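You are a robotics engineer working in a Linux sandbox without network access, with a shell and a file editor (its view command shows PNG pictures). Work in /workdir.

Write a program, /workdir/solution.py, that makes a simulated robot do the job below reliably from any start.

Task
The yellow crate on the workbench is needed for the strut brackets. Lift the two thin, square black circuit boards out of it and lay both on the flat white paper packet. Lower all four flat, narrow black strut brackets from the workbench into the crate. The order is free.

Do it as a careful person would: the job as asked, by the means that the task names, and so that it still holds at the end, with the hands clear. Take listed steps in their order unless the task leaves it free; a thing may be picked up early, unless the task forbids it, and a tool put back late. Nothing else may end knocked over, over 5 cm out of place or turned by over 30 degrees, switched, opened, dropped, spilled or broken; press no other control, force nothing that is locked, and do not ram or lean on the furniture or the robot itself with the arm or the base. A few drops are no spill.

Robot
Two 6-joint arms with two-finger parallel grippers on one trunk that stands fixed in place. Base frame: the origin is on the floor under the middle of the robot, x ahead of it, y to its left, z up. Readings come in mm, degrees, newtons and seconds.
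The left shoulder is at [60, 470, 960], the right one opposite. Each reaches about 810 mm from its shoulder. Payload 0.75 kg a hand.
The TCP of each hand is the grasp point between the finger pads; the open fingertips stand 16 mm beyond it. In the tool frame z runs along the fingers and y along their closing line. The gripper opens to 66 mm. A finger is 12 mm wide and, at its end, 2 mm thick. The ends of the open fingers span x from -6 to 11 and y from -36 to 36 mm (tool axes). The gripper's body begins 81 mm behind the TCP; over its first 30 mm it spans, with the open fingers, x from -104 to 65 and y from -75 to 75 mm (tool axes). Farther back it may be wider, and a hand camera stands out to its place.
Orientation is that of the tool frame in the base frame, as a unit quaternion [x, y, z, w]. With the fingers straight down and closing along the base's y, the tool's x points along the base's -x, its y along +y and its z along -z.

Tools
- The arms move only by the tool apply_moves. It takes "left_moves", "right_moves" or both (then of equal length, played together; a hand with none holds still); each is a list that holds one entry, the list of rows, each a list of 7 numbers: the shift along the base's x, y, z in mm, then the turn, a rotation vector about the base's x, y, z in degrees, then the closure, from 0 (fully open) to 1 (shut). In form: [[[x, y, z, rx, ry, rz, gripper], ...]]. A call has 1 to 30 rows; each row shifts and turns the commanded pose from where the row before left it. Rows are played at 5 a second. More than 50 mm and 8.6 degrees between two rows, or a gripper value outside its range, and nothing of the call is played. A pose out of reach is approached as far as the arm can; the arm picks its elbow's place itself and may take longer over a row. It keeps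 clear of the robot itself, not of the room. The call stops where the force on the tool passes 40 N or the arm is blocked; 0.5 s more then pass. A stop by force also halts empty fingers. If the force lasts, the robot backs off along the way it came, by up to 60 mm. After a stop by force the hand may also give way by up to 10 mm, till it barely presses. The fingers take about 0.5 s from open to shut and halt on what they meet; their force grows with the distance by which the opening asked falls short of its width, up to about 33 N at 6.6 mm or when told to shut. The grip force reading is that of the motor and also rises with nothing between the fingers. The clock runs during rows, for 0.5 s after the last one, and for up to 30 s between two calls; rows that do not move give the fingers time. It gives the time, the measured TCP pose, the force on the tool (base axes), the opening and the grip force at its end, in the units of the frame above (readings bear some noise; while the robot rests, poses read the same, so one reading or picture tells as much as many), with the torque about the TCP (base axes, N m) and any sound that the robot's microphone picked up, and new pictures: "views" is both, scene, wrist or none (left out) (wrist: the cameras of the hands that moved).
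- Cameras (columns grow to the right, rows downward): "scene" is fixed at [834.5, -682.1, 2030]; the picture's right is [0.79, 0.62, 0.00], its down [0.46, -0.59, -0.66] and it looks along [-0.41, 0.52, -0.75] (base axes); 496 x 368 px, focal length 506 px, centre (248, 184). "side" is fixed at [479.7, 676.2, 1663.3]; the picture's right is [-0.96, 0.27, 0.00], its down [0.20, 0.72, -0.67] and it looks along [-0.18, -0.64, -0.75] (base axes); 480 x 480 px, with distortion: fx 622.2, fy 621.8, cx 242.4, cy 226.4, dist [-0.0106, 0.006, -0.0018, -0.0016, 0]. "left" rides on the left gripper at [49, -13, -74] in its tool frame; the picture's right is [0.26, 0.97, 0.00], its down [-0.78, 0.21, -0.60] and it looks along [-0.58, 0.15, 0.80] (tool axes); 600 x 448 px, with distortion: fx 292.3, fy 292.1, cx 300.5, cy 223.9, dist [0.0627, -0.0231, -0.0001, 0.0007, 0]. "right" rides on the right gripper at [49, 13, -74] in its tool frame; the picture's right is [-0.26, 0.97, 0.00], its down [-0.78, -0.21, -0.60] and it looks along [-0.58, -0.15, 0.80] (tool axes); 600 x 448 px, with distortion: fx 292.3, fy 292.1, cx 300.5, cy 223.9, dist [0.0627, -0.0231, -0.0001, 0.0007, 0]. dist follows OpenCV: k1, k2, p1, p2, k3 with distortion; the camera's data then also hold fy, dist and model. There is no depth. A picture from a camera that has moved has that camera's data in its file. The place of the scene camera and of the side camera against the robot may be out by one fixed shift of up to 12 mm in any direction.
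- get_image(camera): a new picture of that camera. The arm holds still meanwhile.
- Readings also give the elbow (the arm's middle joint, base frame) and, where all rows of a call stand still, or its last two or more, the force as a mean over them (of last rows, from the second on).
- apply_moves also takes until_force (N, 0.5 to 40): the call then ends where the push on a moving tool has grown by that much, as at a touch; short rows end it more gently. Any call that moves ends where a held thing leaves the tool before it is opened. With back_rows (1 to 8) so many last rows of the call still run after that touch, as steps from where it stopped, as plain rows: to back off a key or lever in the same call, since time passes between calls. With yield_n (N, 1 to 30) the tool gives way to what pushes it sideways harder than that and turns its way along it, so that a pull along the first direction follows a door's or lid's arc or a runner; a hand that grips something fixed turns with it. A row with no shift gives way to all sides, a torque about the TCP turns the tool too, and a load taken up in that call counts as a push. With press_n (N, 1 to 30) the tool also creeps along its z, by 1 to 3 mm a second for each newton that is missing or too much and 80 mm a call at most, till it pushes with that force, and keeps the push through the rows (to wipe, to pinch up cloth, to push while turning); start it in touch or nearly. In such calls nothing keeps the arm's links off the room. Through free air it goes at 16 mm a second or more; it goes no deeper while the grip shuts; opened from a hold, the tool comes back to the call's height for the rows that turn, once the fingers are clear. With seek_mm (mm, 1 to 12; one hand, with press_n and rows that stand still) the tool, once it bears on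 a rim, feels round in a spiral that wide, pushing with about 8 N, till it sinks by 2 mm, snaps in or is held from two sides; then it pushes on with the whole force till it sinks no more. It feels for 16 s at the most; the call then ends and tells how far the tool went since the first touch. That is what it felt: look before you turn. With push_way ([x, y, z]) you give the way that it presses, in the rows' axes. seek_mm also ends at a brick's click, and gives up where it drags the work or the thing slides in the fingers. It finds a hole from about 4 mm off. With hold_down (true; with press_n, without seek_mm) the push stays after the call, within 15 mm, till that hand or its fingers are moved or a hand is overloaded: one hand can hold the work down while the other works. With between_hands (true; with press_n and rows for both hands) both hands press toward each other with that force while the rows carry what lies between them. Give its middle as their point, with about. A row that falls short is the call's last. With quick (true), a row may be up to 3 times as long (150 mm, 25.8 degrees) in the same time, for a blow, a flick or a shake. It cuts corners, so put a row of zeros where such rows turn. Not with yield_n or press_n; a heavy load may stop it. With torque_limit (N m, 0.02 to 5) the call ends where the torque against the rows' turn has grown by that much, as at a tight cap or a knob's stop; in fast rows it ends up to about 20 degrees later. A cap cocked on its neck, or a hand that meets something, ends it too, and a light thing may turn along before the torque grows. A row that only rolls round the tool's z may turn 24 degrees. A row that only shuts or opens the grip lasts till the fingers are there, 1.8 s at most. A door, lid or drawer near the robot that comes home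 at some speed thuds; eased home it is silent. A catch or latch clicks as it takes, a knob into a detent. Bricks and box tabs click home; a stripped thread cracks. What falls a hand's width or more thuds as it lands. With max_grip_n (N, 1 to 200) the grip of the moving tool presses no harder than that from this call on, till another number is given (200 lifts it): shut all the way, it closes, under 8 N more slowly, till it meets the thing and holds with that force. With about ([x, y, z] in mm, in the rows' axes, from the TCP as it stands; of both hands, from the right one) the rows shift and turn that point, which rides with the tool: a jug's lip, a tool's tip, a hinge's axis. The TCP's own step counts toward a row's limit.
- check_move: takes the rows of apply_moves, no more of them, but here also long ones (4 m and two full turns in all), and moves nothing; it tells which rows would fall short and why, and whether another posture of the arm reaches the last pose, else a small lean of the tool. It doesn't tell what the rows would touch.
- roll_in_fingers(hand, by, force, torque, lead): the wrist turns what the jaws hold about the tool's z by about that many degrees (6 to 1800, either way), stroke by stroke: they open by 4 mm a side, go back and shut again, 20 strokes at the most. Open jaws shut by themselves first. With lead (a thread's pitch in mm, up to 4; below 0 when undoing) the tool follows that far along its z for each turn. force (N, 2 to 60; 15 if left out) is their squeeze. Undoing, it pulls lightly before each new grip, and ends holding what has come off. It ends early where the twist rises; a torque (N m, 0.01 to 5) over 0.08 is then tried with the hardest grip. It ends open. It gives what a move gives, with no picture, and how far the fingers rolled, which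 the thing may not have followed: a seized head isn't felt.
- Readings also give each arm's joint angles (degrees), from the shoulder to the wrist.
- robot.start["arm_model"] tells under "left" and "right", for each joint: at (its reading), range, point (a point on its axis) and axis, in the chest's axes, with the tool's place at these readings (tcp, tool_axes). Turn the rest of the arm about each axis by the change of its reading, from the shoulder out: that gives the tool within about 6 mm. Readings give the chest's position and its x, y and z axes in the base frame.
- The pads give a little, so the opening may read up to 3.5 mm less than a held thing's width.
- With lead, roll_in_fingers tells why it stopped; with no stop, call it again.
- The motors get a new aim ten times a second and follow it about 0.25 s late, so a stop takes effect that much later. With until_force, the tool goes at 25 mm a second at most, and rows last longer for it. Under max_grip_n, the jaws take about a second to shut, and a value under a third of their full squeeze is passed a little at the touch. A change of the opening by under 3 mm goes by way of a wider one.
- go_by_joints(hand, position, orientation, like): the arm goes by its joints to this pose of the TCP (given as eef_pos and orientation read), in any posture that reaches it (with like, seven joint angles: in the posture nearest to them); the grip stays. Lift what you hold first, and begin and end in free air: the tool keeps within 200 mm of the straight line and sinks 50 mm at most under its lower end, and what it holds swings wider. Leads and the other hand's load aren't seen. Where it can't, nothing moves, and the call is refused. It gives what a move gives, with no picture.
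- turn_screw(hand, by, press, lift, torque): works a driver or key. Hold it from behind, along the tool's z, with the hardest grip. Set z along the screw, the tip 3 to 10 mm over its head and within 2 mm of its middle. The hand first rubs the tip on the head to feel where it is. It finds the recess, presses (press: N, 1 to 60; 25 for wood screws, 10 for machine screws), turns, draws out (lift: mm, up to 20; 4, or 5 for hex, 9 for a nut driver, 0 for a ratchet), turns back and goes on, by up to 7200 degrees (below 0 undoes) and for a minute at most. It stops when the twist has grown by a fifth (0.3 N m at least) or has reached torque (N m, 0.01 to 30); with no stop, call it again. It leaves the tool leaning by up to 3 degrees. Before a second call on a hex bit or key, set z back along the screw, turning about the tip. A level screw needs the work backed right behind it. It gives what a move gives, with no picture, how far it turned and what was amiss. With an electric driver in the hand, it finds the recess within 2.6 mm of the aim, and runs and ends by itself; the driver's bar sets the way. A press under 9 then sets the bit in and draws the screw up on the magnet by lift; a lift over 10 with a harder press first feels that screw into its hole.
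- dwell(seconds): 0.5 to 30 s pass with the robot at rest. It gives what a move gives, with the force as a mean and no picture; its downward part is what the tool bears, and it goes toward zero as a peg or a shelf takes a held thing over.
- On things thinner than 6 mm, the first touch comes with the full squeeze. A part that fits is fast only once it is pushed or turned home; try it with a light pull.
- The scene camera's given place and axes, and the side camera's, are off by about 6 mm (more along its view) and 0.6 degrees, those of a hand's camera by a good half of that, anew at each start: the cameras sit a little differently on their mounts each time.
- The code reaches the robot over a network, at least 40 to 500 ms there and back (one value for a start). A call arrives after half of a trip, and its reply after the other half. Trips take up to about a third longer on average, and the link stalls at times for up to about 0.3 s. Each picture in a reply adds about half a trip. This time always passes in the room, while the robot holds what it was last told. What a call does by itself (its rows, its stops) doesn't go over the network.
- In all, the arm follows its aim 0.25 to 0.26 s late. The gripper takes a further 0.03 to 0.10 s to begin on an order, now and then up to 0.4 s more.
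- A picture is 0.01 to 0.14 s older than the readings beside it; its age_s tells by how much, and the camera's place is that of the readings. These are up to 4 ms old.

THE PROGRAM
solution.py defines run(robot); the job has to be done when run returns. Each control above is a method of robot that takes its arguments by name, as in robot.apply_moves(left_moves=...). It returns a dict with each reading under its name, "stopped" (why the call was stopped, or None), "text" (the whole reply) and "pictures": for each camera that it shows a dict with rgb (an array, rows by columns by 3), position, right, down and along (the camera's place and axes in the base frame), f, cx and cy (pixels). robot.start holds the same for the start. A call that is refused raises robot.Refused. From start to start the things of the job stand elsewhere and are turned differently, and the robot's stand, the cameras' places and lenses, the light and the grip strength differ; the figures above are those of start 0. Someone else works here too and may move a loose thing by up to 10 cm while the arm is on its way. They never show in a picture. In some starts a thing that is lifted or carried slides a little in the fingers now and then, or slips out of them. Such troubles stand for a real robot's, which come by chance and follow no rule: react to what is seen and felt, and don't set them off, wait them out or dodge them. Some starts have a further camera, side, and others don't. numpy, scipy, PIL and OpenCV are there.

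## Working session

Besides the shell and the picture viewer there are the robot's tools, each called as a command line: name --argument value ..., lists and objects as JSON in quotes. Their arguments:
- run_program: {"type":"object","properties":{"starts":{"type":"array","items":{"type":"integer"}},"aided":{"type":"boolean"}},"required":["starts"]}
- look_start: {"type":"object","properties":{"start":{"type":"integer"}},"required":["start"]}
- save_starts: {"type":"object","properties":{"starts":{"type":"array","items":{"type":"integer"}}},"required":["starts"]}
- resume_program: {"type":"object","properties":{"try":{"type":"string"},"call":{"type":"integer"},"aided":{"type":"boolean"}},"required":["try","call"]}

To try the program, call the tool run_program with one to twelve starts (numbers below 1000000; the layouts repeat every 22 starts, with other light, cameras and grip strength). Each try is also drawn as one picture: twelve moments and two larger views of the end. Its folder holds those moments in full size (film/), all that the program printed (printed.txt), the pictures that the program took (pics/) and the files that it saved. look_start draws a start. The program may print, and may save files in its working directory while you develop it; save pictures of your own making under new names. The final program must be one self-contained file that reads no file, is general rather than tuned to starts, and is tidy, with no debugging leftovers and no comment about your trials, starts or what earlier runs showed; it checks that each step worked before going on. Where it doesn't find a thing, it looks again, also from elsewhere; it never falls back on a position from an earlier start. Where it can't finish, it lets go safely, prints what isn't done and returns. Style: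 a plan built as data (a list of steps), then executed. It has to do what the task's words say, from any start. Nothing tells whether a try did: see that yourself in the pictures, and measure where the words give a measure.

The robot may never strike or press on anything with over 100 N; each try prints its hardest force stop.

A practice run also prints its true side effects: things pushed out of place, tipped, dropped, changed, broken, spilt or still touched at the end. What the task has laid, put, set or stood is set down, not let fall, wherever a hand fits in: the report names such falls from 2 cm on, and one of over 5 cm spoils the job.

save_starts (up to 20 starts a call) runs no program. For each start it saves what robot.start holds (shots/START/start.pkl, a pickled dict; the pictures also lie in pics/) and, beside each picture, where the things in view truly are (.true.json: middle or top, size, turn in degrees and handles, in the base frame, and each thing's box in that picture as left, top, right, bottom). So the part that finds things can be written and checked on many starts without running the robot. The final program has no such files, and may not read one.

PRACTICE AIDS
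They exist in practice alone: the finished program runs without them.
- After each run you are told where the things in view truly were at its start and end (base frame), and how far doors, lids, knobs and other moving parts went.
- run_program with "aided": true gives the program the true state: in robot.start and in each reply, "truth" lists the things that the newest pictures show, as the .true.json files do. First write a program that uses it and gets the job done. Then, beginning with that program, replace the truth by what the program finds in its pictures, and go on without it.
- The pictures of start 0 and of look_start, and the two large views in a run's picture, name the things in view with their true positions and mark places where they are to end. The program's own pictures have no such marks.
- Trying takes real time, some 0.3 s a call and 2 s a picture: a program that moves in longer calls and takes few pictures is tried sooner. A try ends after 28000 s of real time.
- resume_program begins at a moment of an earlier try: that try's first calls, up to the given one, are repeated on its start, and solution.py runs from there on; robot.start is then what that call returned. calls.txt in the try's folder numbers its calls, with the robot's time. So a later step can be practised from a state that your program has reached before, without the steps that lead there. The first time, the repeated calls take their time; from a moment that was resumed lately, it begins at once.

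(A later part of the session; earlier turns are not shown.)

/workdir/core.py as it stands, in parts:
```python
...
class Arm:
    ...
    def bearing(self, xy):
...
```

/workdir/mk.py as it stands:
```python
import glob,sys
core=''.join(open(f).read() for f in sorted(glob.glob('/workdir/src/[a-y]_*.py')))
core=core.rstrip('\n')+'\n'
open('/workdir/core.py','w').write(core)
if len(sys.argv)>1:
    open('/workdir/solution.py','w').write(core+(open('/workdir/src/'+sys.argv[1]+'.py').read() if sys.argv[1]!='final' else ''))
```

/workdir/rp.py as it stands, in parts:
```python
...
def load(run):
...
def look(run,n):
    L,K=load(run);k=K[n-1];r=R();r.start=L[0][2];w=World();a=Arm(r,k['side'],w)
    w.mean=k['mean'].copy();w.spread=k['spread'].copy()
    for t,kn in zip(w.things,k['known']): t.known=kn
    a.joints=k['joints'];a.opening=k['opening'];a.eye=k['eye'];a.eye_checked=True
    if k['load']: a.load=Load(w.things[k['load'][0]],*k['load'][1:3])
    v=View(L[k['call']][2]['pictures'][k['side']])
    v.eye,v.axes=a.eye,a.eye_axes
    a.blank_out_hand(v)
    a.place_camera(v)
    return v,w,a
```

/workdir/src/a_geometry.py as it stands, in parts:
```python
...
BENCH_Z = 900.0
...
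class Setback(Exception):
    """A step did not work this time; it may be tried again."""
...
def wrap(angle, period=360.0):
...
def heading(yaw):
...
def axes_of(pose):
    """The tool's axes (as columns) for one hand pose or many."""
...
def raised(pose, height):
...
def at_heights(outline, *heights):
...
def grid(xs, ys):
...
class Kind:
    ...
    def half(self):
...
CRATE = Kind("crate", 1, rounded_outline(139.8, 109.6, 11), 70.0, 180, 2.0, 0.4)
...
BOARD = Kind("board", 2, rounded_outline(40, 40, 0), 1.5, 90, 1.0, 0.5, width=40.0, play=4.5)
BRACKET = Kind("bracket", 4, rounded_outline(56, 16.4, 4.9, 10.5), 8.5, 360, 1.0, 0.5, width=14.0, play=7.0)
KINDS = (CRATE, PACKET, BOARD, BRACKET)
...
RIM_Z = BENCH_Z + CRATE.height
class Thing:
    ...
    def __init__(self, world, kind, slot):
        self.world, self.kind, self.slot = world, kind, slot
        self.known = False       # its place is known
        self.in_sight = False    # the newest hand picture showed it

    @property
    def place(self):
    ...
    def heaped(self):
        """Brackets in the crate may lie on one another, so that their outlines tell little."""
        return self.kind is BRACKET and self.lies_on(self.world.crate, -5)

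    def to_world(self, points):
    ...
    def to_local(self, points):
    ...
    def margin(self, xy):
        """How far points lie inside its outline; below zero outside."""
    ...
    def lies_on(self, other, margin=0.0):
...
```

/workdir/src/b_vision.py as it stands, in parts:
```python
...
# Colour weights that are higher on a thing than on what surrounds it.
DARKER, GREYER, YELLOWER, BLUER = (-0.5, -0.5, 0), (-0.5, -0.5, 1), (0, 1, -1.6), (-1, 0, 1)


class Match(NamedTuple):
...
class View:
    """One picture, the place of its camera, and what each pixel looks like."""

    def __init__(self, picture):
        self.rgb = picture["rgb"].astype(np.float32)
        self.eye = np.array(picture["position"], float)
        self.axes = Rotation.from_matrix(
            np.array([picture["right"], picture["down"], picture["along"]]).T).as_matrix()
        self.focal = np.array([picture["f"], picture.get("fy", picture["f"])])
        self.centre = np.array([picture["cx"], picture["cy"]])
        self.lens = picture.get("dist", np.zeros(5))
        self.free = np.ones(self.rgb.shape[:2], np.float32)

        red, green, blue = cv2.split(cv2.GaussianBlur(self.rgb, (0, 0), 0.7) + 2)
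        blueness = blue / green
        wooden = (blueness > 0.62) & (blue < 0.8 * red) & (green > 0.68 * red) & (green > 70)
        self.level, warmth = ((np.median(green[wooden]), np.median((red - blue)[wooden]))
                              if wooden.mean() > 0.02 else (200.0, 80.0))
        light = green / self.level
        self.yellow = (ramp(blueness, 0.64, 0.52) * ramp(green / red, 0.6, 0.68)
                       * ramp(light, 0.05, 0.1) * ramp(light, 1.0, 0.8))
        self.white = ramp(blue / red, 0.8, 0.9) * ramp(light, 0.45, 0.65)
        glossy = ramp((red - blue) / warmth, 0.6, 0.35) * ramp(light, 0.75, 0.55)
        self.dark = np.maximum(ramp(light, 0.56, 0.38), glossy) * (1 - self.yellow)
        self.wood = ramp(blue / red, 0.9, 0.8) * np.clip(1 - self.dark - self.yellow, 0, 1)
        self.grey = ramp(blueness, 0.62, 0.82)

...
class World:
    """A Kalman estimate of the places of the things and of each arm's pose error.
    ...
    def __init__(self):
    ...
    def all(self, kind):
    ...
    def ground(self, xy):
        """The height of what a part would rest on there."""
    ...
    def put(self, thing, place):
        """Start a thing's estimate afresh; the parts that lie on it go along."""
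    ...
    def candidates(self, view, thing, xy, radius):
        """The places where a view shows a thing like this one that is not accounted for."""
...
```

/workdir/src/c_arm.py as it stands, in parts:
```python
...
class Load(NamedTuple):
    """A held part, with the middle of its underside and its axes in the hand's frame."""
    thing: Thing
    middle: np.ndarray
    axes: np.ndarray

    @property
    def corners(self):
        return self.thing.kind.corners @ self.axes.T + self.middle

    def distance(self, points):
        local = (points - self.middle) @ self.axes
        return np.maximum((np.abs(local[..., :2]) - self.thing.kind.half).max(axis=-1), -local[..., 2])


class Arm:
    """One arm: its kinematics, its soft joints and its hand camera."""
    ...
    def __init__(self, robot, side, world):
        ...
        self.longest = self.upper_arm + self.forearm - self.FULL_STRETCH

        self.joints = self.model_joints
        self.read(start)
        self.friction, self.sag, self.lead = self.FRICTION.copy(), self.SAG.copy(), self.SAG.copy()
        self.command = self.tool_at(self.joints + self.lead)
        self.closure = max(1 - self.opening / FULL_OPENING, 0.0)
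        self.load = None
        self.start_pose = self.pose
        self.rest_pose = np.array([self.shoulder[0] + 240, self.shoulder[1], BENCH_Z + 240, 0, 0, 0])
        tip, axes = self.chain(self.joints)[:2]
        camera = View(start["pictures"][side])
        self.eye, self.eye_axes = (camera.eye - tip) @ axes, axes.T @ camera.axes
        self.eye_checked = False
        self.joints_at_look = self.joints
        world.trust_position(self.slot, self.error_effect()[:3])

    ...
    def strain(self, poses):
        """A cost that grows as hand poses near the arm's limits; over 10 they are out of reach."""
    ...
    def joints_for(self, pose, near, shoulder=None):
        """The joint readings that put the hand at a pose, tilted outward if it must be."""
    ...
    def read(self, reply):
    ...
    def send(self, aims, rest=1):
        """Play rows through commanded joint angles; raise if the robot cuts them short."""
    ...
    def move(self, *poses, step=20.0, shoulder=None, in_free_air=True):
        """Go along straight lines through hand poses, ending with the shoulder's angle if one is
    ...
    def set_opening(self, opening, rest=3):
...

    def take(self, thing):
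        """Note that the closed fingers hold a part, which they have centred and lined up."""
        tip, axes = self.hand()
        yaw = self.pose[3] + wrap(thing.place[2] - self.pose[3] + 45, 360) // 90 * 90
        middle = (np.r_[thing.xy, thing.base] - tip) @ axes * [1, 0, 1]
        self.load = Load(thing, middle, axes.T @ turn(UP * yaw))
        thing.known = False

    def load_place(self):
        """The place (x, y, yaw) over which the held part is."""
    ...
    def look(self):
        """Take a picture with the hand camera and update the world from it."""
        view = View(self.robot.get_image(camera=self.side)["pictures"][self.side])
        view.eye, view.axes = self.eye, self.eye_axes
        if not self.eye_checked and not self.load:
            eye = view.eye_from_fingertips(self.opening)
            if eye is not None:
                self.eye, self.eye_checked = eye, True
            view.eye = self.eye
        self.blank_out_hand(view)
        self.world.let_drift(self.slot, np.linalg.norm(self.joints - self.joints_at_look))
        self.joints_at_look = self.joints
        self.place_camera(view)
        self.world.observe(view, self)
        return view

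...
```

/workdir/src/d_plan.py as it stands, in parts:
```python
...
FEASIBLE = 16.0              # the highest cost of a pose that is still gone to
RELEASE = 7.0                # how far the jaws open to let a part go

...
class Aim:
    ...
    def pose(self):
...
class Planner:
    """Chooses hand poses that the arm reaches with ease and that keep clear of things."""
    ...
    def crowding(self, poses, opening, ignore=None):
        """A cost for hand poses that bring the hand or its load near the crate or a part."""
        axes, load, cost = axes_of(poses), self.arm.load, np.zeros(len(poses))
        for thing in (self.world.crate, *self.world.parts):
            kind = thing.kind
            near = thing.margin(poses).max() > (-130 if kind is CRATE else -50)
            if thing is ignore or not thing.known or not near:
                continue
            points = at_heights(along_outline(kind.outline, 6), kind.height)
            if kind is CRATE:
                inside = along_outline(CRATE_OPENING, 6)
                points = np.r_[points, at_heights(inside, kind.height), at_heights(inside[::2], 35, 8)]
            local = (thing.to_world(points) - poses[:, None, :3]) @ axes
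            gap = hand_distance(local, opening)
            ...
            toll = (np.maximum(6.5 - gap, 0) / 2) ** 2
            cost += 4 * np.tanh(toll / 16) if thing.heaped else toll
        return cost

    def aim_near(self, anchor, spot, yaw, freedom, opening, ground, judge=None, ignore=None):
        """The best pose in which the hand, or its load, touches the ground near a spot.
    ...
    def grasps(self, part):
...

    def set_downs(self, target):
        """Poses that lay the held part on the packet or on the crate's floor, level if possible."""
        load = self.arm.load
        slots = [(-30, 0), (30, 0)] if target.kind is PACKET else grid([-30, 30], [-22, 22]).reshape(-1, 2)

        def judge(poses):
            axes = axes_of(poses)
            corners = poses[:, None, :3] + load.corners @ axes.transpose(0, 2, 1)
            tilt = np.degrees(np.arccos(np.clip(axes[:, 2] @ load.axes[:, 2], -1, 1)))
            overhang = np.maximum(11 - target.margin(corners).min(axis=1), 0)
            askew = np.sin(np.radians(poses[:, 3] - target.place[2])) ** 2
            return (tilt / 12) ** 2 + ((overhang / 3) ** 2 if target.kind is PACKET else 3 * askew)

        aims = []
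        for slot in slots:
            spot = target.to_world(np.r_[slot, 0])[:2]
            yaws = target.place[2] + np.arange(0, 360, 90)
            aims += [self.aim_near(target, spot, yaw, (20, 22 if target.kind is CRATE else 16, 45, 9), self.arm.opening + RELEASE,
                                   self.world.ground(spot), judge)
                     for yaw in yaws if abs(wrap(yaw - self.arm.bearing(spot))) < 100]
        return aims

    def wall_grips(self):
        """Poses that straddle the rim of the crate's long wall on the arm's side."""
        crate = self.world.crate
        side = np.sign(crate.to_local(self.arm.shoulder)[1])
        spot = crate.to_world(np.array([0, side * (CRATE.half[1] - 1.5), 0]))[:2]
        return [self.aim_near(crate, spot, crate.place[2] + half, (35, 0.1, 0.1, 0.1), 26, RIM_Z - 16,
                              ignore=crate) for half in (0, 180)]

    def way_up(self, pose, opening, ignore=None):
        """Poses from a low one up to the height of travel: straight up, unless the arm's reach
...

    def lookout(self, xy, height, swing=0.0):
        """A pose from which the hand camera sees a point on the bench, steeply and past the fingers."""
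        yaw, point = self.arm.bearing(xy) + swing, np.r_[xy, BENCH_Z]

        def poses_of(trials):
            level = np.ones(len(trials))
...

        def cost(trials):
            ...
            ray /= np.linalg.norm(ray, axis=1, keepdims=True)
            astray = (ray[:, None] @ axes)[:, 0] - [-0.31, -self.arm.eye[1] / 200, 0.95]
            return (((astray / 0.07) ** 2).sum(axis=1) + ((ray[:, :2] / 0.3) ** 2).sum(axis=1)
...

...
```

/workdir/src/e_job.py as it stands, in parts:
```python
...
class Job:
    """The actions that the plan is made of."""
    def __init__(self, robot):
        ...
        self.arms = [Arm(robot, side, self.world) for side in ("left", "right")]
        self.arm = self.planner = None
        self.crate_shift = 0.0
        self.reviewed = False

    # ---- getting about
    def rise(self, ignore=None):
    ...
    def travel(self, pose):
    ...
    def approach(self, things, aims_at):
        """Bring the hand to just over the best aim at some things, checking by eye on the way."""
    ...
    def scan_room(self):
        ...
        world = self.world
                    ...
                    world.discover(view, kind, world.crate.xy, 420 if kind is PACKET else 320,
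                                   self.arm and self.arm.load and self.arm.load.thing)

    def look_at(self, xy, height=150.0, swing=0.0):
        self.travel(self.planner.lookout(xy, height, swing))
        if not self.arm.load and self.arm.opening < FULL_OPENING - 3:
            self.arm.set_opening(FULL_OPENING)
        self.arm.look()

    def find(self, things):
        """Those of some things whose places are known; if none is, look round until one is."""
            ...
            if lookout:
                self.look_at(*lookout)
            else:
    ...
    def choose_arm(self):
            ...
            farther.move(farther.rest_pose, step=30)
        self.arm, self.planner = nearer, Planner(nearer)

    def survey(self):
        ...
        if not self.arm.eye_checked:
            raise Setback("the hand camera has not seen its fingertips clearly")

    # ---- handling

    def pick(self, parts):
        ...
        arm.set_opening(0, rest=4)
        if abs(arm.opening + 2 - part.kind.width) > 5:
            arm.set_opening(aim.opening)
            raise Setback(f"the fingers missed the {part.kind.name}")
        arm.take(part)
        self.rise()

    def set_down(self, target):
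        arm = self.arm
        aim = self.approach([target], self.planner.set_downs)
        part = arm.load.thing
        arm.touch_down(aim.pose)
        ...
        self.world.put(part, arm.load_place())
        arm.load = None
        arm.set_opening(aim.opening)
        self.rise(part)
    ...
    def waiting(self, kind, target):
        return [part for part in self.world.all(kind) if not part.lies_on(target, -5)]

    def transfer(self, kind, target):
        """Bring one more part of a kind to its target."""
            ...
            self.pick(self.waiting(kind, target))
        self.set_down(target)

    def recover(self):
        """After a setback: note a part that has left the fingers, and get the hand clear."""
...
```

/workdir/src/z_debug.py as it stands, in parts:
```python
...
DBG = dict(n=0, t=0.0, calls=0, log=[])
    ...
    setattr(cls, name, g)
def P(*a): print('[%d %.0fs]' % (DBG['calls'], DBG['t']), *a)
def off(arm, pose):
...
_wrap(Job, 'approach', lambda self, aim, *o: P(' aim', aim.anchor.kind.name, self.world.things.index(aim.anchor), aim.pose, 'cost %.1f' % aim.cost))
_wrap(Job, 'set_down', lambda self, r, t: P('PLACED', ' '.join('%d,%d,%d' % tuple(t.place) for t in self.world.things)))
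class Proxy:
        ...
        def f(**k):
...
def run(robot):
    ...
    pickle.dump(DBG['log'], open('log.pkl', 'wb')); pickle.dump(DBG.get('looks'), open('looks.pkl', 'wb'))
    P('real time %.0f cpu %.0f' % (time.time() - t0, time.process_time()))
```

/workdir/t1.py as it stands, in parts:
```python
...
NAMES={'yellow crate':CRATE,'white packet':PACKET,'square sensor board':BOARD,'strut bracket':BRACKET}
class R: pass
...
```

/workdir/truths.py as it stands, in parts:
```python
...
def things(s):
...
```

```bash
cd /workdir && python3 - <<'E'
p='/workdir/src/b_vision.py';s=open(p).read()
s=s.replace("    def __init__(self, picture):\n        self.rgb","    def __init__(self, picture, tint=None):\n        self.rgb")
s=s.replace('''                              if wooden.mean() > 0.02 else (200.0, 80.0))
        light = green / self.level
''','''                              if wooden.mean() > 0.02 else (200.0, 80.0))
        wooden &= red < 250
        self.tint = tint or (np.median(blueness[wooden]) / WOOD_BLUENESS if wooden.mean() > 0.02 else 1.0)
        blueness, light = blueness / self.tint, green / self.level
''')
s=s.replace("DARKER, GREYER, YELLOWER, BLUER = (-0.5, -0.5, 0), (-0.5, -0.5, 1), (0, 1, -1.6), (-1, 0, 1)\n","DARKER, GREYER, YELLOWER, BLUER = (-0.5, -0.5, 0), (-0.5, -0.5, 1), (0, 1, -1.6), (-1, 0, 1)\nWOOD_BLUENESS = 0.73     # blue over green on the bench, for a camera without a tint\n")
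open(p,'w').write(s)
p='/workdir/src/c_arm.py';s=open(p).read()
s=s.replace('''["pictures"][self.side])
        view.eye, view.axes = self.eye, self.eye_axes
''','''["pictures"][self.side], self.tint)
        view.eye, view.axes, self.tint = self.eye, self.eye_axes, view.tint
''')
s=s.replace("        self.eye_checked = False\n","        self.eye_checked, self.tint = False, None\n")
open(p,'w').write(s)
p='/workdir/rp.py';s=open(p).read()
s=s.replace("v=View(L[k['call']][2]['pictures'][k['side']])","f=[q for q in K if q['side']==k['side']][0]\n    v=View(L[k['call']][2]['pictures'][k['side']],View(L[f['call']][2]['pictures'][k['side']]).tint)")
open(p,'w').write(s)
E
python3 mk.py; cat t4.py; python3 - <<'E'
from rp import *
for run in '009_start0 009_start1 009_start3 009_start5 009_start15 008_start2'.split():
    L,K=load(run);print(run,np.array([View(L[k['call']][2]['pictures'][k['side']]).tint for k in K[:8]]))
E
```

```text
from t1 import *
def world_of(s):
    st=pickle.load(open(f'shots/{s}/start.pkl','rb'));r=R();r.start=st
    w=World();T=things(s);a=Arm(r,'left' if s%22==0 else 'right',w)
    for k in KINDS:
        for t,x in zip(w.all(k),[x for x in T if NAMES.get(x['name']) is k]):
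            w.put(t,[*x['centre'][:2],x['yaw']+(0 if k is BRACKET else 90)])
    return w,a
if __name__=='__main__':
  p=np.array([0,0,0,20,5,7.]);print(axes_of(p)[:,2],heading(20),heading(110))
  for s in map(int,sys.argv[1:]):
    w,a=world_of(s);P=Planner(a);print('==',s,'lookout',P.lookout(w.crate.xy,150))
    for kind,target in ((BOARD,w.packet),(BRACKET,w.crate)):
        todo=[t for t in w.all(kind) if t.known]
        while todo:
            t0=time.time()
            g=min((x for t in todo for x in P.grasps(t)),key=lambda x:x.cost);t=g.anchor;todo.remove(t)
            a.joints=a.joints_for(g.pose,a.model_joints);a.opening=kind.width;a.take(t)
            way=P.way_up(g.pose,kind.width);wc=max((a.strain(p[None])+P.crowding(p[None],kind.width))[0] for p in way)
            d=min(P.set_downs(target),key=lambda x:x.cost)
            way2=P.way_up(d.pose,d.opening);wc2=max((a.strain(p[None])+P.crowding(p[None],d.opening))[0] for p in way2)
            a.joints=a.joints_for(d.pose,a.model_joints);w.put(t,a.load_place());a.load=None
            I=lambda p:' '.join('%d'%round(x) for x in p)
            print(kind.name[:3],'%.1f/%.1f'%(g.cost,wc),I(g.planned),'top',I((way[-1]-g.planned)[[0,1,4,5]]),'| %.1f/%.1f'%(d.cost,wc2),I(d.pose[3:]),'at',I(target.to_local(np.r_[t.xy,0])[:2]),I([wrap(t.place[2]-target.place[2],180)]),'top',I((way2[-1]-d.pose)[[0,1,4,5]]),'%.1fs'%(time.time()-t0))
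009_start0 [0.98 0.98 0.96 0.99 0.99 1.02 1.   1.  ]
009_start1 [1.04 1.06 1.03 1.06 1.06 1.06 1.04 1.07]
009_start3 [0.99 1.   0.97 1.   1.   0.99 1.   0.99]
009_start5 [0.96 0.97 0.98 0.98 0.98 0.98 1.   1.06]
009_start15 [0.98 0.99 0.96 0.99 0.99 0.99 0.99 1.01]
008_start2 [0.94 0.94 0.92 0.95 0.95 0.96 1.02 1.  ]
```

```bash
cd /workdir && time python3 t4.py 8 | cut -c1-170; python3 - <<'E'
from truths import things
for s in (8,0,15):
    print(s,[(t['name'],[int(c) for c in t['centre']],t['yaw']) for t in things(s)])
E
```

```text
[ 0.04  0.14 -0.99] [0.94 0.34] [-0.34  0.94]
== 8 lookout [ 386.87  -33.9  1050.     52.84   15.22    0.  ]
boa 15.2/11.3 423 29 906 1 19 0 top -8 -6 7 10 | 1.5/0.3 11 22 1 at 33 -17 -86 top -3 -1 9 2 0.4s
boa 23.0/74.4 474 30 908 0 36 0 top -13 -6 6 7 | 2.9/0.1 21 30 0 at -25 -14 -77 top 0 0 7 1 0.3s
bra 0.0/0.0 469 -156 901 56 8 0 top 0 0 0 0 | 3.9/2.0 0 12 5 at -19 -4 1 top -4 -5 8 11 0.8s
bra 0.4/0.1 518 -137 901 54 9 1 top 0 0 6 -2 | 7.6/5.9 2 14 4 at -15 -4 2 top -4 -5 7 10 0.7s
bra 0.2/0.8 521 -91 901 54 14 -1 top 0 0 9 -2 | 11.6/9.9 2 14 4 at -18 -4 3 top -4 -5 7 10 0.7s
bra 0.7/0.1 476 -103 901 -37 9 1 top 0 0 2 9 | 10.9/3.8 90 24 -5 at 32 7 89 top -4 -5 10 -8 0.7s
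8 [('square sensor board', [414, 30, 907], -90.0), ('white packet', [635, -160, 902], -172.0), ('square sensor board', [465, 30, 908], -90.0), ('strut bracket', [477, -103, 904], 141.0), ('yellow crate', [439, 30, 936], -90.0), ('strut bracket', [522, -90, 904], -126.0), ('strut bracket', [520, -133, 904], -127.0), ('strut bracket', [469, -156, 904], -124.0)]
0 [('square sensor board', [272, 173, 907], -45.0), ('white packet', [522, 255, 902], -113.0), ('square sensor board', [307, 208, 908], -45.0), ('strut bracket', [410, 123, 904], -174.0), ('yellow crate', [289, 190, 936], -45.0), ('strut bracket', [432, 164, 904], -81.0), ('strut bracket', [462, 132, 904], -82.0), ('strut bracket', [442, 79, 904], -79.0), ('nut bag', [364, 341, 909], -18.0), ('lock nut', [400, 317, 902], -45.0), ('lock nut', [399, 329, 902], -25.0), ('round pod lid', [616, 449, 1014], -17.0), ('parachute pod', [616, 449, 955], -17.0)]
15 [('square sensor board', [314, -70, 907], -90.0), ('white packet', [523, -247, 902], 13.0), ('square sensor board', [365, -70, 908], -90.0), ('strut bracket', [377, -203, 904], 141.0), ('yellow crate', [339, -70, 936], -90.0), ('strut bracket', [422, -190, 904], -126.0), ('strut bracket', [420, -233, 904], -127.0), ('strut bracket', [369, -256, 904], -124.0)]
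real	0m4.012s
user	0m4.175s
sys	0m0.036s
```

```bash
cd /workdir && python3 - <<'E'
p='/workdir/src/d_plan.py';s=open(p).read()
s=s.replace("cost += 4 * np.tanh(toll / 16) if thing.heaped else toll","cost += 7 * np.tanh(toll / 20) if thing.heaped else toll")
a=s.index("    def set_downs");b=s.index("    def wall_grips")
s=s[:a]+'''    def set_downs(self, target):
        """Poses that lay the held part on the packet or on the crate's floor, level if possible."""
        load, in_crate = self.arm.load, target.kind is CRATE
        slots = grid([-31, 31], [-17, 17] if in_crate else [0]).reshape(-1, 2)
        freedom = (14, 9, 45, 9) if in_crate else (20, 16, 45, 9)

        def judge(poses):
            axes = axes_of(poses)
            corners = poses[:, None, :3] + load.corners @ axes.transpose(0, 2, 1)
            tilt = np.degrees(np.arccos(np.clip(axes[:, 2] @ load.axes[:, 2], -1, 1)))
            overhang = np.maximum(11 - target.margin(corners).min(axis=1), 0)
            askew = np.sin(np.radians(poses[:, 3] - target.place[2])) ** 2
            return (tilt / 12) ** 2 + (3 * askew if in_crate else (overhang / 3) ** 2)

        spots = target.to_world(at_heights(slots, 0))[:, :2]
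        return [self.aim_near(target, spot, yaw, freedom, self.arm.opening + RELEASE,
                              self.world.ground(spot), judge)
                for spot in spots for yaw in target.place[2] + np.arange(0, 360, 90)
                if abs(wrap(yaw - self.arm.bearing(spot))) < 100]

'''+s[b:]
open(p,'w').write(s)
E
python3 mk.py; python3 t4.py 0 1 2 4 8 12 15 19 | cut -c1-130
```

```text
[ 0.04  0.14 -0.99] [0.94 0.34] [-0.34  0.94]
== 0 lookout [ 279.04  202.85 1050.    -50.74   -5.      0.  ]
boa 3.3/0.0 272 173 906 -135 11 0 top 0 0 0 0 | 0.0/0.0 -23 10 0 at 31 0 0 top 0 0 0 0 0.7s
boa 3.4/0.0 307 208 906 45 11 0 top 0 0 0 0 | 0.0/0.0 -23 10 0 at -31 0 0 top 0 0 0 0 0.5s
bra 0.1/0.0 442 79 901 -78 8 0 top 0 0 3 2 | 0.9/0.2 -135 9 -3 at -30 14 0 top 0 0 0 0 1.2s
bra 0.2/0.8 431 167 901 -80 9 0 top 0 0 1 1 | 1.2/0.1 44 8 -1 at 32 -12 -1 top 0 0 0 0 1.2s
bra 0.2/0.0 462 133 901 -81 9 -1 top 0 0 0 0 | 1.3/0.1 -136 9 4 at -32 -16 0 top 0 0 0 1 0.9s
bra 0.3/0.0 411 123 901 6 8 0 top 0 0 0 0 | 2.0/0.7 44 9 5 at 33 16 -1 top 0 0 0 0 0.9s
== 1 lookout [ 398.99 -104.01 1050.     46.55    5.48    0.  ]
boa 2.8/0.1 465 -70 906 0 11 0 top -2 -2 4 4 | 1.0/0.1 53 16 -1 at -28 -6 -19 top 0 0 8 -4 0.7s
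boa 3.0/0.0 413 -70 905 0 3 0 top 0 0 3 3 | 5.1/1.0 43 20 -4 at 26 -12 61 top -6 -2 10 -3 0.5s
bra 0.1/0.0 469 -257 901 56 8 0 top 0 0 0 0 | 0.6/0.3 1 9 -2 at 31 -13 1 top -2 -2 6 5 0.9s
bra 0.3/0.0 518 -237 901 53 9 1 top 0 0 0 0 | 0.8/0.0 1 7 3 at -20 13 1 top 0 0 2 2 0.9s
bra 0.1/0.8 522 -190 901 54 8 0 top -3 -2 0 0 | 1.9/0.6 -1 1 -4 at -32 -16 -1 top 0 0 3 3 0.8s
bra 0.5/0.0 477 -203 901 -38 7 0 top 0 0 0 0 | 6.8/4.7 0 17 -2 at 38 10 0 top -6 -6 4 4 0.6s
== 2 lookout [ 353.61  -59.09 1050.     53.84    6.63    0.  ]
boa 3.0/0.1 415 -20 906 0 11 0 top 0 0 6 7 | 0.1/0.1 8 11 0 at 31 0 -83 top 0 0 7 3 0.5s
boa 3.0/0.1 363 -20 905 0 3 0 top 0 0 3 5 | 1.6/0.3 16 13 2 at -27 -7 -75 top -2 -2 9 3 0.5s
bra 0.0/0.0 419 -206 901 56 8 0 top 0 0 0 0 | 0.7/0.3 0 9 -1 at 28 -12 0 top -4 -5 5 6 0.8s
bra 0.4/0.9 475 -136 901 54 6 -1 top 0 0 0 0 | 0.9/0.0 0 6 2 at -31 12 0 top 0 0 3 5 0.8s
bra 0.3/0.0 470 -184 901 54 8 2 top 0 0 0 0 | 1.8/0.9 -1 12 5 at 32 16 -1 top 0 0 5 7 0.9s
bra 0.6/0.0 427 -153 901 -39 8 0 top 0 0 0 0 | 2.4/0.5 3 -2 -5 at -34 -16 2 top 1 -4 4 6 0.8s
== 4 lookout [ 365.84  -95.39 1050.     50.58    1.08    0.  ]
boa 2.8/0.0 415 -70 906 0 11 0 top 0 0 0 0 | 0.1/0.0 11 9 0 at 31 0 -86 top 0 0 4 1 0.7s
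boa 3.0/0.0 363 -70 905 0 3 0 top 0 0 0 0 | 0.4/0.1 14 9 0 at -30 -4 -83 top 0 0 9 3 0.5s
bra 0.1/0.0 419 -257 901 56 8 0 top 0 0 0 0 | 0.5/0.2 0 8 -2 at 31 -14 0 top 0 0 1 1 1.0s
bra 0.2/0.0 468 -237 901 53 9 1 top 0 0 0 0 | 0.8/0.0 1 7 3 at -20 13 1 top 0 0 0 0 1.0s
bra 0.0/0.8 472 -190 901 54 8 0 top 0 0 0 0 | 1.9/0.7 0 2 -5 at -32 -16 -1 top 0 0 0 0 0.8s
bra 0.6/0.0 427 -203 901 -38 8 0 top 0 0 0 0 | 6.1/5.0 0 17 -1 at 38 12 0 top -6 -7 0 0 0.7s
== 8 lookout [ 386.87  -33.9  1050.     52.84   15.22    0.  ]
boa 15.2/11.3 423 29 906 1 19 0 top -8 -6 7 10 | 1.6/0.3 11 22 1 at 32 -17 -87 top -3 -1 9 2 0.6s
boa 23.0/74.4 474 30 908 0 36 0 top -13 -6 6 7 | 2.9/0.1 20 30 1 at -27 -14 -77 top -3 -2 7 1 0.4s
bra 0.0/0.0 469 -156 901 56 8 0 top 0 0 0 0 | 4.9/1.8 1 12 9 at -21 9 3 top -3 -5 7 10 1.0s
bra 0.4/0.1 518 -137 901 54 9 1 top 0 0 6 -2 | 9.9/2.8 90 20 -7 at 28 7 89 top -4 -5 9 -8 0.9s
bra 0.2/0.8 521 -91 901 54 14 -1 top 0 0 9 -2 | 11.5/8.3 1 11 9 at -22 9 3 top -3 -5 7 10 0.7s
bra 0.7/0.1 476 -103 901 -37 9 1 top 0 0 2 9 | 12.3/9.8 1 18 -2 at -16 -16 0 top -8 -5 7 9 0.7s
== 12 lookout [ 398.06  -67.59 1050.     49.88   10.64    0.  ]
boa 3.6/0.3 419 -20 906 0 9 0 top -2 -2 7 8 | 1.6/0.4 29 17 0 at -30 -15 87 top -3 -1 9 0 0.7s
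boa 4.4/2.5 467 -20 906 0 18 0 top -4 -4 7 8 | 1.2/0.2 28 20 0 at 29 -11 86 top 0 0 9 -1 0.5s
bra 0.1/0.0 469 -207 901 56 8 0 top 0 0 0 0 | 1.0/0.5 0 8 -2 at -25 -13 0 top -4 -5 6 7 0.9s
bra 0.2/0.0 518 -187 901 53 9 1 top 0 0 0 0 | 2.2/1.1 -2 4 6 at -26 17 -1 top -2 -2 6 9 0.9s
bra 0.0/0.8 522 -140 901 54 8 0 top 0 0 7 -2 | 3.2/1.4 15 18 2 at 34 9 15 top -4 -4 8 5 0.8s
bra 0.6/0.0 477 -153 901 -39 8 0 top 0 0 0 1 | 6.4/4.1 2 21 -6 at 37 -18 1 top -6 -6 6 6 0.7s
== 15 lookout [ 321.09  -91.38 1050.     55.13    0.94    0.  ]
boa 2.9/0.0 365 -70 906 0 11 0 top 0 0 0 0 | 0.0/0.0 16 10 0 at 31 0 -87 top 0 0 0 0 0.4s
boa 3.1/0.0 313 -70 905 0 3 0 top 0 0 0 0 | 0.1/0.0 17 5 0 at -31 1 -86 top 0 0 0 0 0.3s
bra 0.0/0.0 369 -256 901 56 8 0 top 0 0 0 0 | 0.5/0.2 0 8 -2 at 31 -14 0 top 0 0 0 0 0.9s
bra 0.4/0.9 425 -186 901 54 6 -1 top 0 0 0 0 | 0.7/0.0 0 6 -3 at -32 -14 0 top 0 0 0 0 1.0s
bra 0.3/0.0 420 -234 901 54 8 2 top 0 0 0 0 | 1.1/0.3 0 9 6 at 32 17 0 top 0 0 1 1 1.0s
bra 0.6/0.0 377 -203 901 -39 8 0 top 0 0 0 0 | 1.4/0.4 1 2 4 at -30 15 1 top 0 0 0 0 0.8s
== 19 lookout [ 398.06  -67.59 1050.     49.92   10.64    0.  ]
boa 3.6/0.3 419 -20 906 0 9 0 top -2 -2 7 8 | 0.1/0.1 1 10 0 at -31 6 -85 top 0 0 7 3 0.5s
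boa 4.4/2.5 467 -20 906 0 18 0 top -4 -4 7 8 | 0.6/0.1 6 17 1 at 28 6 -80 top -3 -1 7 3 0.5s
bra 0.1/0.0 469 -206 901 56 8 0 top 0 0 0 0 | 1.0/0.5 0 8 -2 at -25 -13 0 top -4 -5 6 7 0.9s
bra 0.4/0.0 518 -187 901 54 9 1 top 0 0 0 0 | 2.2/1.1 -2 4 6 at -26 17 -1 top -2 -2 6 9 0.8s
bra 0.0/0.8 522 -140 901 54 8 0 top 0 0 7 -2 | 3.2/1.4 15 18 2 at 34 9 15 top -4 -4 8 5 0.7s
bra 0.6/0.0 477 -153 901 -39 8 0 top 0 0 0 1 | 6.4/4.2 2 21 -6 at 37 -18 1 top -6 -6 6 6 0.6s
```

```bash
cd /workdir && python3 - <<'E'
def sub(p,*pairs):
    s=open(p).read()
    for a,b in pairs:
        assert a in s,(p,a)
        s=s.replace(a,b)
    open(p,'w').write(s)
sub('src/a_geometry.py',
('''        self.in_sight = False    # the newest hand picture showed it
''','''        self.in_sight = False    # the newest hand picture showed it
        self.fallen = False      # it slipped out of the fingers and has not been set down since
'''),
('''        """Brackets in the crate may lie on one another, so that their outlines tell little."""
        return self.kind is BRACKET and self.lies_on(self.world.crate, -5)
''','''        """Brackets put in the crate may lie on one another, so that their outlines tell little."""
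        return self.kind is BRACKET and not self.fallen and self.lies_on(self.world.crate, -5)
'''))
sub('src/c_arm.py',
("        self.start_pose = self.pose\n",""),
('''    thing: Thing
    middle: np.ndarray
    axes: np.ndarray
''','''    thing: Thing
    middle: np.ndarray
    axes: np.ndarray
'''),
('''    def take(self, thing):''','''    def holds(self, kind):
        return -7 < self.opening + 1 - kind.width < 5

    def take(self, thing):'''))
sub('src/d_plan.py',
('''    def wall_grips(self):
        """Poses that straddle the rim of the crate's long wall on the arm's side."""
        crate = self.world.crate
        side = np.sign(crate.to_local(self.arm.shoulder)[1])
        spot = crate.to_world(np.array([0, side * (CRATE.half[1] - 1.5), 0]))[:2]
        return [self.aim_near(crate, spot, crate.place[2] + half, (35, 0.1, 0.1, 0.1), 26, RIM_Z - 16,
                              ignore=crate) for half in (0, 180)]
''','''    def put_backs(self, crate):
        """Poses that lay the held part down where it was taken from."""
        spot = self.arm.load.thing.xy
        return [self.aim_near(crate, spot, yaw, (20, 20, 45, 5), self.arm.opening + RELEASE,
                              self.world.ground(spot)) for yaw in range(0, 360, 90)]

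    def nearer_side(self):
        """The direction from the crate's middle to its long wall on the arm's side."""
        crate = self.world.crate
        return np.sign(crate.to_local(self.arm.shoulder)[1]) * heading(crate.place[2] + 90)

    def wall_grips(self, crate):
        """Poses that straddle the rim of that wall."""
        spot = crate.xy + self.nearer_side() * (CRATE.half[1] - 1.5)
        return [self.aim_near(crate, spot, crate.place[2] + half, (35, 0.1, 0.1, 0.1), 26, RIM_Z - 14,
                              ignore=crate) for half in (0, 180)]

    def helpful_slide(self):
        """A shift that brings the crate within easy reach, as far as the things beside it allow."""
        crate, shift = self.world.crate, np.zeros(2)
        beside = [thing.to_world(thing.kind.corners)[:, :2] for thing in self.world.things[1:]
                  if thing.known and crate.margin(thing.xy) < 0]
        while crate.known and np.linalg.norm(crate.xy + shift - self.arm.shoulder[:2]) > EASY_REACH:
            if np.linalg.norm(shift) > 90 or any(crate.margin(xy - shift).max() > -14 for xy in beside):
                break
            shift += 2 * self.nearer_side()
        return shift
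'''),
("RELEASE = 7.0 ","EASY_REACH = 596.0           # a crate farther from the shoulder leaves the hand no room in it\nRELEASE = 7.0 "),
('''    def lookout(self, xy, height, swing=0.0):
        """A pose from which the hand camera sees a point on the bench, steeply and past the fingers."""
        yaw, point = self.arm.bearing(xy) + swing, np.r_[xy, BENCH_Z]
''','''    def lookout(self, xy, height, swing=0.0, past_load=False):
        """A pose from which the hand camera sees a point on the bench, steeply and past the
        fingers, or off to the side where a load does not hide it."""
        yaw, point = self.arm.bearing(xy) + swing, np.r_[xy, BENCH_Z]
        side = -np.sign(self.arm.eye[1])
        sight = [-0.1, 0.5 * side, 0.86] if past_load else [-0.31, 0.065 * side, 0.95]
'''),
("[:, 0] - [-0.31, -self.arm.eye[1] / 200, 0.95]","[:, 0] - sight"))
s=open('src/e_job.py').read()
s=s[:s.index("    def recover(self):")]+'''    def lay_aside(self):
        self.set_down(self.world.crate, self.planner.put_backs)

    def slide_crate(self, shift):
        """Take the crate by the rim of a wall and slide it over the bench."""
        arm, crate = self.arm, self.world.crate
        self.look_at(crate.xy, 135)
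        aim = min(self.planner.wall_grips(self.find([crate])[0]), key=lambda aim: aim.cost)
        self.travel(raised(aim.pose, 42))
        arm.set_opening(aim.opening)
        arm.look()
        if aim.stale or aim.cost > FEASIBLE:
            raise Setback("the crate's wall is not where the hand can take it")
        arm.move(raised(aim.pose, 22), aim.pose, step=6)
        arm.set_opening(0, rest=4)
        before = crate.xy
        try:
            arm.move(arm.pose + [*shift, 0, 0, 0, 0], step=5, in_free_air=False)
            self.world.put(crate, crate.place + [*shift, 0])
        finally:
            arm.set_opening(aim.opening)
        self.rise(crate)
        self.look_at(crate.xy, 135)
        self.crate_shift += self.find([crate])[0].xy - before

    def review(self):
        """Look at the bench, the packet and the crate once more for parts that are astray."""
        world = self.world
        for xy, height in (((world.packet.xy + world.crate.xy) / 2, 190), (world.packet.xy, 120)):
            view = self.look_at(xy, height)
        self.find([world.packet])
        for board in world.all(BOARD):
            board.known = board.in_sight
        view = self.look_at(world.crate.xy, 170)
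        self.find([world.crate])
        unseen = [bracket for bracket in world.all(BRACKET) if not bracket.in_sight]
        if unseen:
            for place in world.candidates(view, unseen[0], world.crate.xy, 220):
                if world.crate.margin(place) < -15 and unseen:
                    world.put(unseen.pop(), place)
        self.reviewed = True

    def recover(self):
        """After a setback: note a part that has left the fingers, and get the hand clear."""
        arm = self.arm
        if arm.load:
            arm.send([], rest=3)
            part = arm.load.thing
            if not arm.holds(part.kind):
                self.world.mean[part.slot], part.fallen = arm.load_place(), True
                arm.load = None
        self.rise()

    def withdraw(self):
        self.travel(self.arm.rest_pose)


@dataclass
class Step:
    name: str
    action: Callable
    is_done: Callable
    attempts: int = 3
    vital: bool = False      # nothing after it can be done without it


def make_plan(job):
    world = job.world

    def left(kind, target):
        return len(job.waiting(kind, target))

    def transfers(kind, target, words):
        steps = [Step(words.format(number), lambda: job.transfer(kind, target),
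                      lambda number=number: left(kind, target) <= kind.count - number, 7)
                 for number in range(1, kind.count + 1)]
        return [*steps, Step(f"let go of the {kind.name}", job.lay_aside,
                             lambda: not (job.arm.load and job.arm.load.thing.kind is kind))]

    def crate_is_handy():
        return (job.arm.load or not left(BOARD, world.packet) + left(BRACKET, world.crate)
                or np.linalg.norm(job.planner.helpful_slide()) < 12)

    return [
        Step("find the work and choose an arm", job.choose_arm, lambda: job.chosen, vital=True),
        Step("look the work over", job.survey, lambda: job.surveyed, vital=True),
        Step("slide the crate within easy reach",
             lambda: job.slide_crate(job.planner.helpful_slide()), crate_is_handy),
        *transfers(BOARD, world.packet, "lay board {} on the packet"),
        *transfers(BRACKET, world.crate, "lower bracket {} into the crate"),
        Step("slide the crate back to its place", lambda: job.slide_crate(-job.crate_shift),
             lambda: np.linalg.norm(job.crate_shift) < 10),
        Step("check the result", job.review, lambda: job.reviewed, 4),
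        Step("withdraw the hand", job.withdraw, lambda: job.arm.pose[2] > job.arm.rest_pose[2] - 25),
    ]


def next_step(plan):
    """The first step that is not done and may still be tried."""
    for step in plan:
        if not step.is_done() and (step.attempts or step.vital):
            return step if step.attempts else None
    return None


def run(robot):
    job = Job(robot)
    plan = make_plan(job)
    while step := next_step(plan):
        step.attempts -= 1
        for action in (step.action, job.recover):
            try:
                action()
                break
            except (Setback, robot.Refused, np.linalg.LinAlgError) as setback:
                print(f"{step.name}: {setback}")
    undone = [step.name for step in plan if not step.is_done()]
    print("Not done: " + "; ".join(undone) if undone else "The job is done.")
'''
open('src/e_job.py','w').write(s)
sub('src/e_job.py',
('''        self.arm = self.planner = None
        self.crate_shift = 0.0
        self.reviewed = False
''','''        self.arm, self.planner = self.arms[0], Planner(self.arms[0])
        self.chosen = self.surveyed = self.reviewed = False
        self.crate_shift = np.zeros(2)
'''),
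("self.arm and self.arm.load and","self.arm.load and"),
('''    def look_at(self, xy, height=150.0, swing=0.0):
        self.travel(self.planner.lookout(xy, height, swing))''','''    def look_at(self, xy, height, swing=0.0, past_load=False):
        self.travel(self.planner.lookout(xy, height, swing, past_load))'''),
("        self.arm.look()\n\n    def find","        return self.arm.look()\n\n    def find"),
("self.look_at(*lookout)","self.look_at(*lookout, past_load=bool(self.arm.load))"),
("self.arm, self.planner = nearer, Planner(nearer)","self.arm, self.planner, self.chosen = nearer, Planner(nearer), True"),
('''fingertips clearly")
''','''fingertips clearly")
        self.surveyed = True
'''),
("        if abs(arm.opening + 2 - part.kind.width) > 5:","        if not arm.holds(part.kind):"),
("        arm.take(part)\n","        arm.take(part)\n        self.reviewed = False\n"),
('''    def set_down(self, target):
        arm = self.arm
        aim = self.approach([target], self.planner.set_downs)
''','''    def set_down(self, target, aims_at):
        arm = self.arm
        aim = self.approach([target], aims_at)
'''),
("        arm.load = None\n        arm.set_opening(aim.opening)","        arm.load, part.fallen = None, False\n        arm.set_opening(aim.opening)"),
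("if not part.lies_on(target, -5)]","if part.fallen or not part.lies_on(target, -5)]"),
("        self.set_down(target)\n","        self.set_down(target, self.planner.set_downs)\n"))
sub('src/z_debug.py',("lambda self, r, t: P('PLACED'","lambda self, r, *t: P('PLACED'"),
("    P('real time","    print('\\n'*3+'.'*1500)\n    for l in DBG.get('ev', []): print(l)\n    P('real time"),
("def P(*a): print('[%d %.0fs]' % (DBG['calls'], DBG['t']), *a)","""def P(*a): _print('[%d %.0fs]' % (DBG['calls'], DBG['t']), *a)
_print = print
def print(*a, **k):
    if not k and not a[0].startswith(('\\n', '[')): DBG.setdefault('ev', []).append('[%d] %s' % (DBG['calls'], a[0][:150]))
    _print(*a, **k)"""))
sub('src/z_debug.py',("print('\\n'*3+'.'*1500)","print('\\n'*2500)"))
E
python3 mk.py z_debug; cat > t4.py <<'E'
from t1 import *
def world_of(s):
    st=pickle.load(open(f'shots/{s}/start.pkl','rb'));r=R();r.start=st
    w=World();T=things(s);a=Arm(r,'left' if s%22==0 else 'right',w)
    for k in KINDS:
        for t,x in zip(w.all(k),[x for x in T if NAMES.get(x['name']) is k]):
            w.put(t,[*x['centre'][:2],x['yaw']+(0 if k is BRACKET else 90)])
    return w,a
I=lambda p:' '.join('%d'%round(x) for x in p)
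if __name__=='__main__':
  for s in map(int,sys.argv[1:]):
    w,a=world_of(s);P=Planner(a);sh=P.helpful_slide();print('==',s,'slide',sh,'lookouts',I(P.lookout(w.crate.xy,150)),'|',I(P.lookout(w.crate.xy,150,0,True)))
    if sh.any():
        g=min(P.wall_grips(w.crate),key=lambda x:x.cost);print('grip',g.cost,I(g.pose),a.strain(raised(g.pose,42)[None]))
        w.put(w.crate,w.crate.place+[*sh,0])
    for kind,target in ((BOARD,w.packet),(BRACKET,w.crate)):
        todo=[t for t in w.all(kind) if t.known]
        while todo:
            t0=time.time()
            g=min((x for t in todo for x in P.grasps(t)),key=lambda x:x.cost);t=g.anchor;todo.remove(t)
            a.joints=a.joints_for(g.pose,a.model_joints);a.opening=kind.width;a.take(t)
            way=P.way_up(g.pose,kind.width);wc=max((a.strain(p[None])+P.crowding(p[None],kind.width))[0] for p in way)
            d=min(P.set_downs(target),key=lambda x:x.cost)
            way2=P.way_up(d.pose,d.opening);wc2=max((a.strain(p[None])+P.crowding(p[None],d.opening))[0] for p in way2)
            a.joints=a.joints_for(d.pose,a.model_joints);w.put(t,a.load_place());a.load=None
            print(kind.name[:3],'%.1f/%.1f'%(g.cost,wc),I(g.planned),'top',I((way[-1]-g.planned)[[0,1,4,5]]),'| %.1f/%.1f'%(d.cost,wc2),I(d.pose[3:]),'at',I(target.to_local(np.r_[t.xy,0])[:2]),I([wrap(t.place[2]-target.place[2],180)]),'top',I((way2[-1]-d.pose)[[0,1,4,5]]),'%.1fs'%(time.time()-t0))
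E
python3 t4.py 8 12 0 | cut -c1-130
```

```text
== 8 slide [ -0. -42.] lookouts 385 -30 1050 53 15 0 | 306 61 1050 53 25 0
grip 1.1358844509658792 424 -23 957 0 18 0 [1.56]
boa 4.1/0.9 419 -12 905 0 9 0 top -2 -2 7 9 | 2.5/0.6 14 20 1 at 32 -17 -84 top -3 -1 10 2 0.8s
boa 5.2/4.1 468 -12 906 0 19 0 top -4 -4 8 9 | 2.9/0.5 18 25 3 at -25 -13 -79 top -5 -3 9 2 0.5s
bra 0.0/0.0 469 -156 901 56 8 0 top 0 0 0 0 | 1.4/0.7 0 9 -1 at -24 -12 0 top -6 -7 6 7 0.9s
bra 0.4/0.1 518 -137 901 54 9 1 top 0 0 6 -2 | 2.8/1.2 -3 3 7 at -26 17 -2 top -4 -5 6 9 1.0s
bra 1.5/1.1 519 -95 902 56 19 3 top 0 0 3 -1 | 4.6/1.8 33 13 4 at 28 14 33 top -6 -7 10 3 0.9s
bra 1.9/0.1 481 -106 902 140 12 -5 top -2 -2 -1 -9 | 5.9/5.0 0 21 -2 at 38 -16 1 top -8 -5 6 7 0.8s
== 12 slide [0. 0.] lookouts 397 -66 1050 50 10 0 | 319 28 1050 50 20 0
boa 3.6/0.3 419 -20 906 0 9 0 top -2 -2 7 8 | 1.6/0.4 29 17 0 at -30 -15 87 top -3 -1 9 0 0.9s
boa 4.4/2.5 467 -20 906 0 18 0 top -4 -4 7 8 | 1.2/0.2 28 20 0 at 29 -11 86 top 0 0 9 -1 0.6s
bra 0.1/0.0 469 -207 901 56 8 0 top 0 0 0 0 | 1.0/0.5 0 8 -2 at -25 -13 0 top -4 -5 6 7 1.1s
bra 0.2/0.0 518 -187 901 53 9 1 top 0 0 0 0 | 2.2/1.1 -2 4 6 at -26 17 -1 top -2 -2 6 9 1.0s
bra 0.0/0.8 522 -140 901 54 8 0 top 0 0 7 -2 | 3.2/1.4 15 18 2 at 34 9 15 top -4 -4 8 5 0.9s
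bra 0.6/0.0 477 -153 901 -39 8 0 top 0 0 0 1 | 6.4/4.1 2 21 -6 at 37 -18 1 top -6 -6 6 6 0.8s
== 0 slide [0. 0.] lookouts 279 203 1050 -51 -5 0 | 208 103 1050 -51 1 0
boa 3.3/0.0 272 173 906 -135 11 0 top 0 0 0 0 | 0.0/0.0 -23 10 0 at 31 0 0 top 0 0 0 0 0.7s
boa 3.4/0.0 307 208 906 45 11 0 top 0 0 0 0 | 0.0/0.0 -23 10 0 at -31 0 0 top 0 0 0 0 0.7s
bra 0.1/0.0 442 79 901 -78 8 0 top 0 0 3 2 | 0.9/0.2 -135 9 -3 at -30 14 0 top 0 0 0 0 1.5s
bra 0.2/0.8 431 167 901 -80 9 0 top 0 0 1 1 | 1.2/0.1 44 8 -1 at 32 -12 -1 top 0 0 0 0 1.2s
bra 0.2/0.0 462 133 901 -81 9 -1 top 0 0 0 0 | 1.3/0.1 -136 9 4 at -32 -16 0 top 0 0 0 1 1.2s
bra 0.3/0.0 411 123 901 6 8 0 top 0 0 0 0 | 2.0/0.7 44 9 5 at 33 16 -1 top 0 0 0 0 1.5s
```

```bash
cd /workdir && cat > ed.py <<'E'
def sub(p,*pairs):
    p='/workdir/src/'+p
    s=open(p).read()
    for a,b in pairs:
        assert a in s,(p,a)
        s=s.replace(a,b)
    open(p,'w').write(s)
E
python3 - <<'E'
from ed import sub
sub('e_job.py',
("        self.crate_shift = np.zeros(2)\n","        self.crate_home = None       # where the crate stood, while it is slid away from there\n"),
("        before = crate.xy\n",""),
("        self.crate_shift += self.find([crate])[0].xy - before\n",'''        self.find([crate])

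    def fetch_crate(self):
        if self.crate_home is None:
            self.crate_home = self.world.crate.xy
        self.slide_crate(self.planner.helpful_slide())

    def return_crate(self):
        crate = self.find([self.world.crate])[0]
        if np.linalg.norm(self.crate_home - crate.xy) > 10:
            self.slide_crate(self.crate_home - crate.xy)
        if np.linalg.norm(self.crate_home - crate.xy) < 12:
            self.crate_home = None
'''),
('''        Step("slide the crate within easy reach",
             lambda: job.slide_crate(job.planner.helpful_slide()), crate_is_handy),''','''        Step("slide the crate within easy reach", job.fetch_crate, crate_is_handy),'''),
('''lambda: job.slide_crate(-job.crate_shift),
             lambda: np.linalg.norm(job.crate_shift) < 10),''','''job.return_crate, lambda: job.crate_home is None),'''))
E
python3 mk.py z_debug
```

```text
(no output)
```

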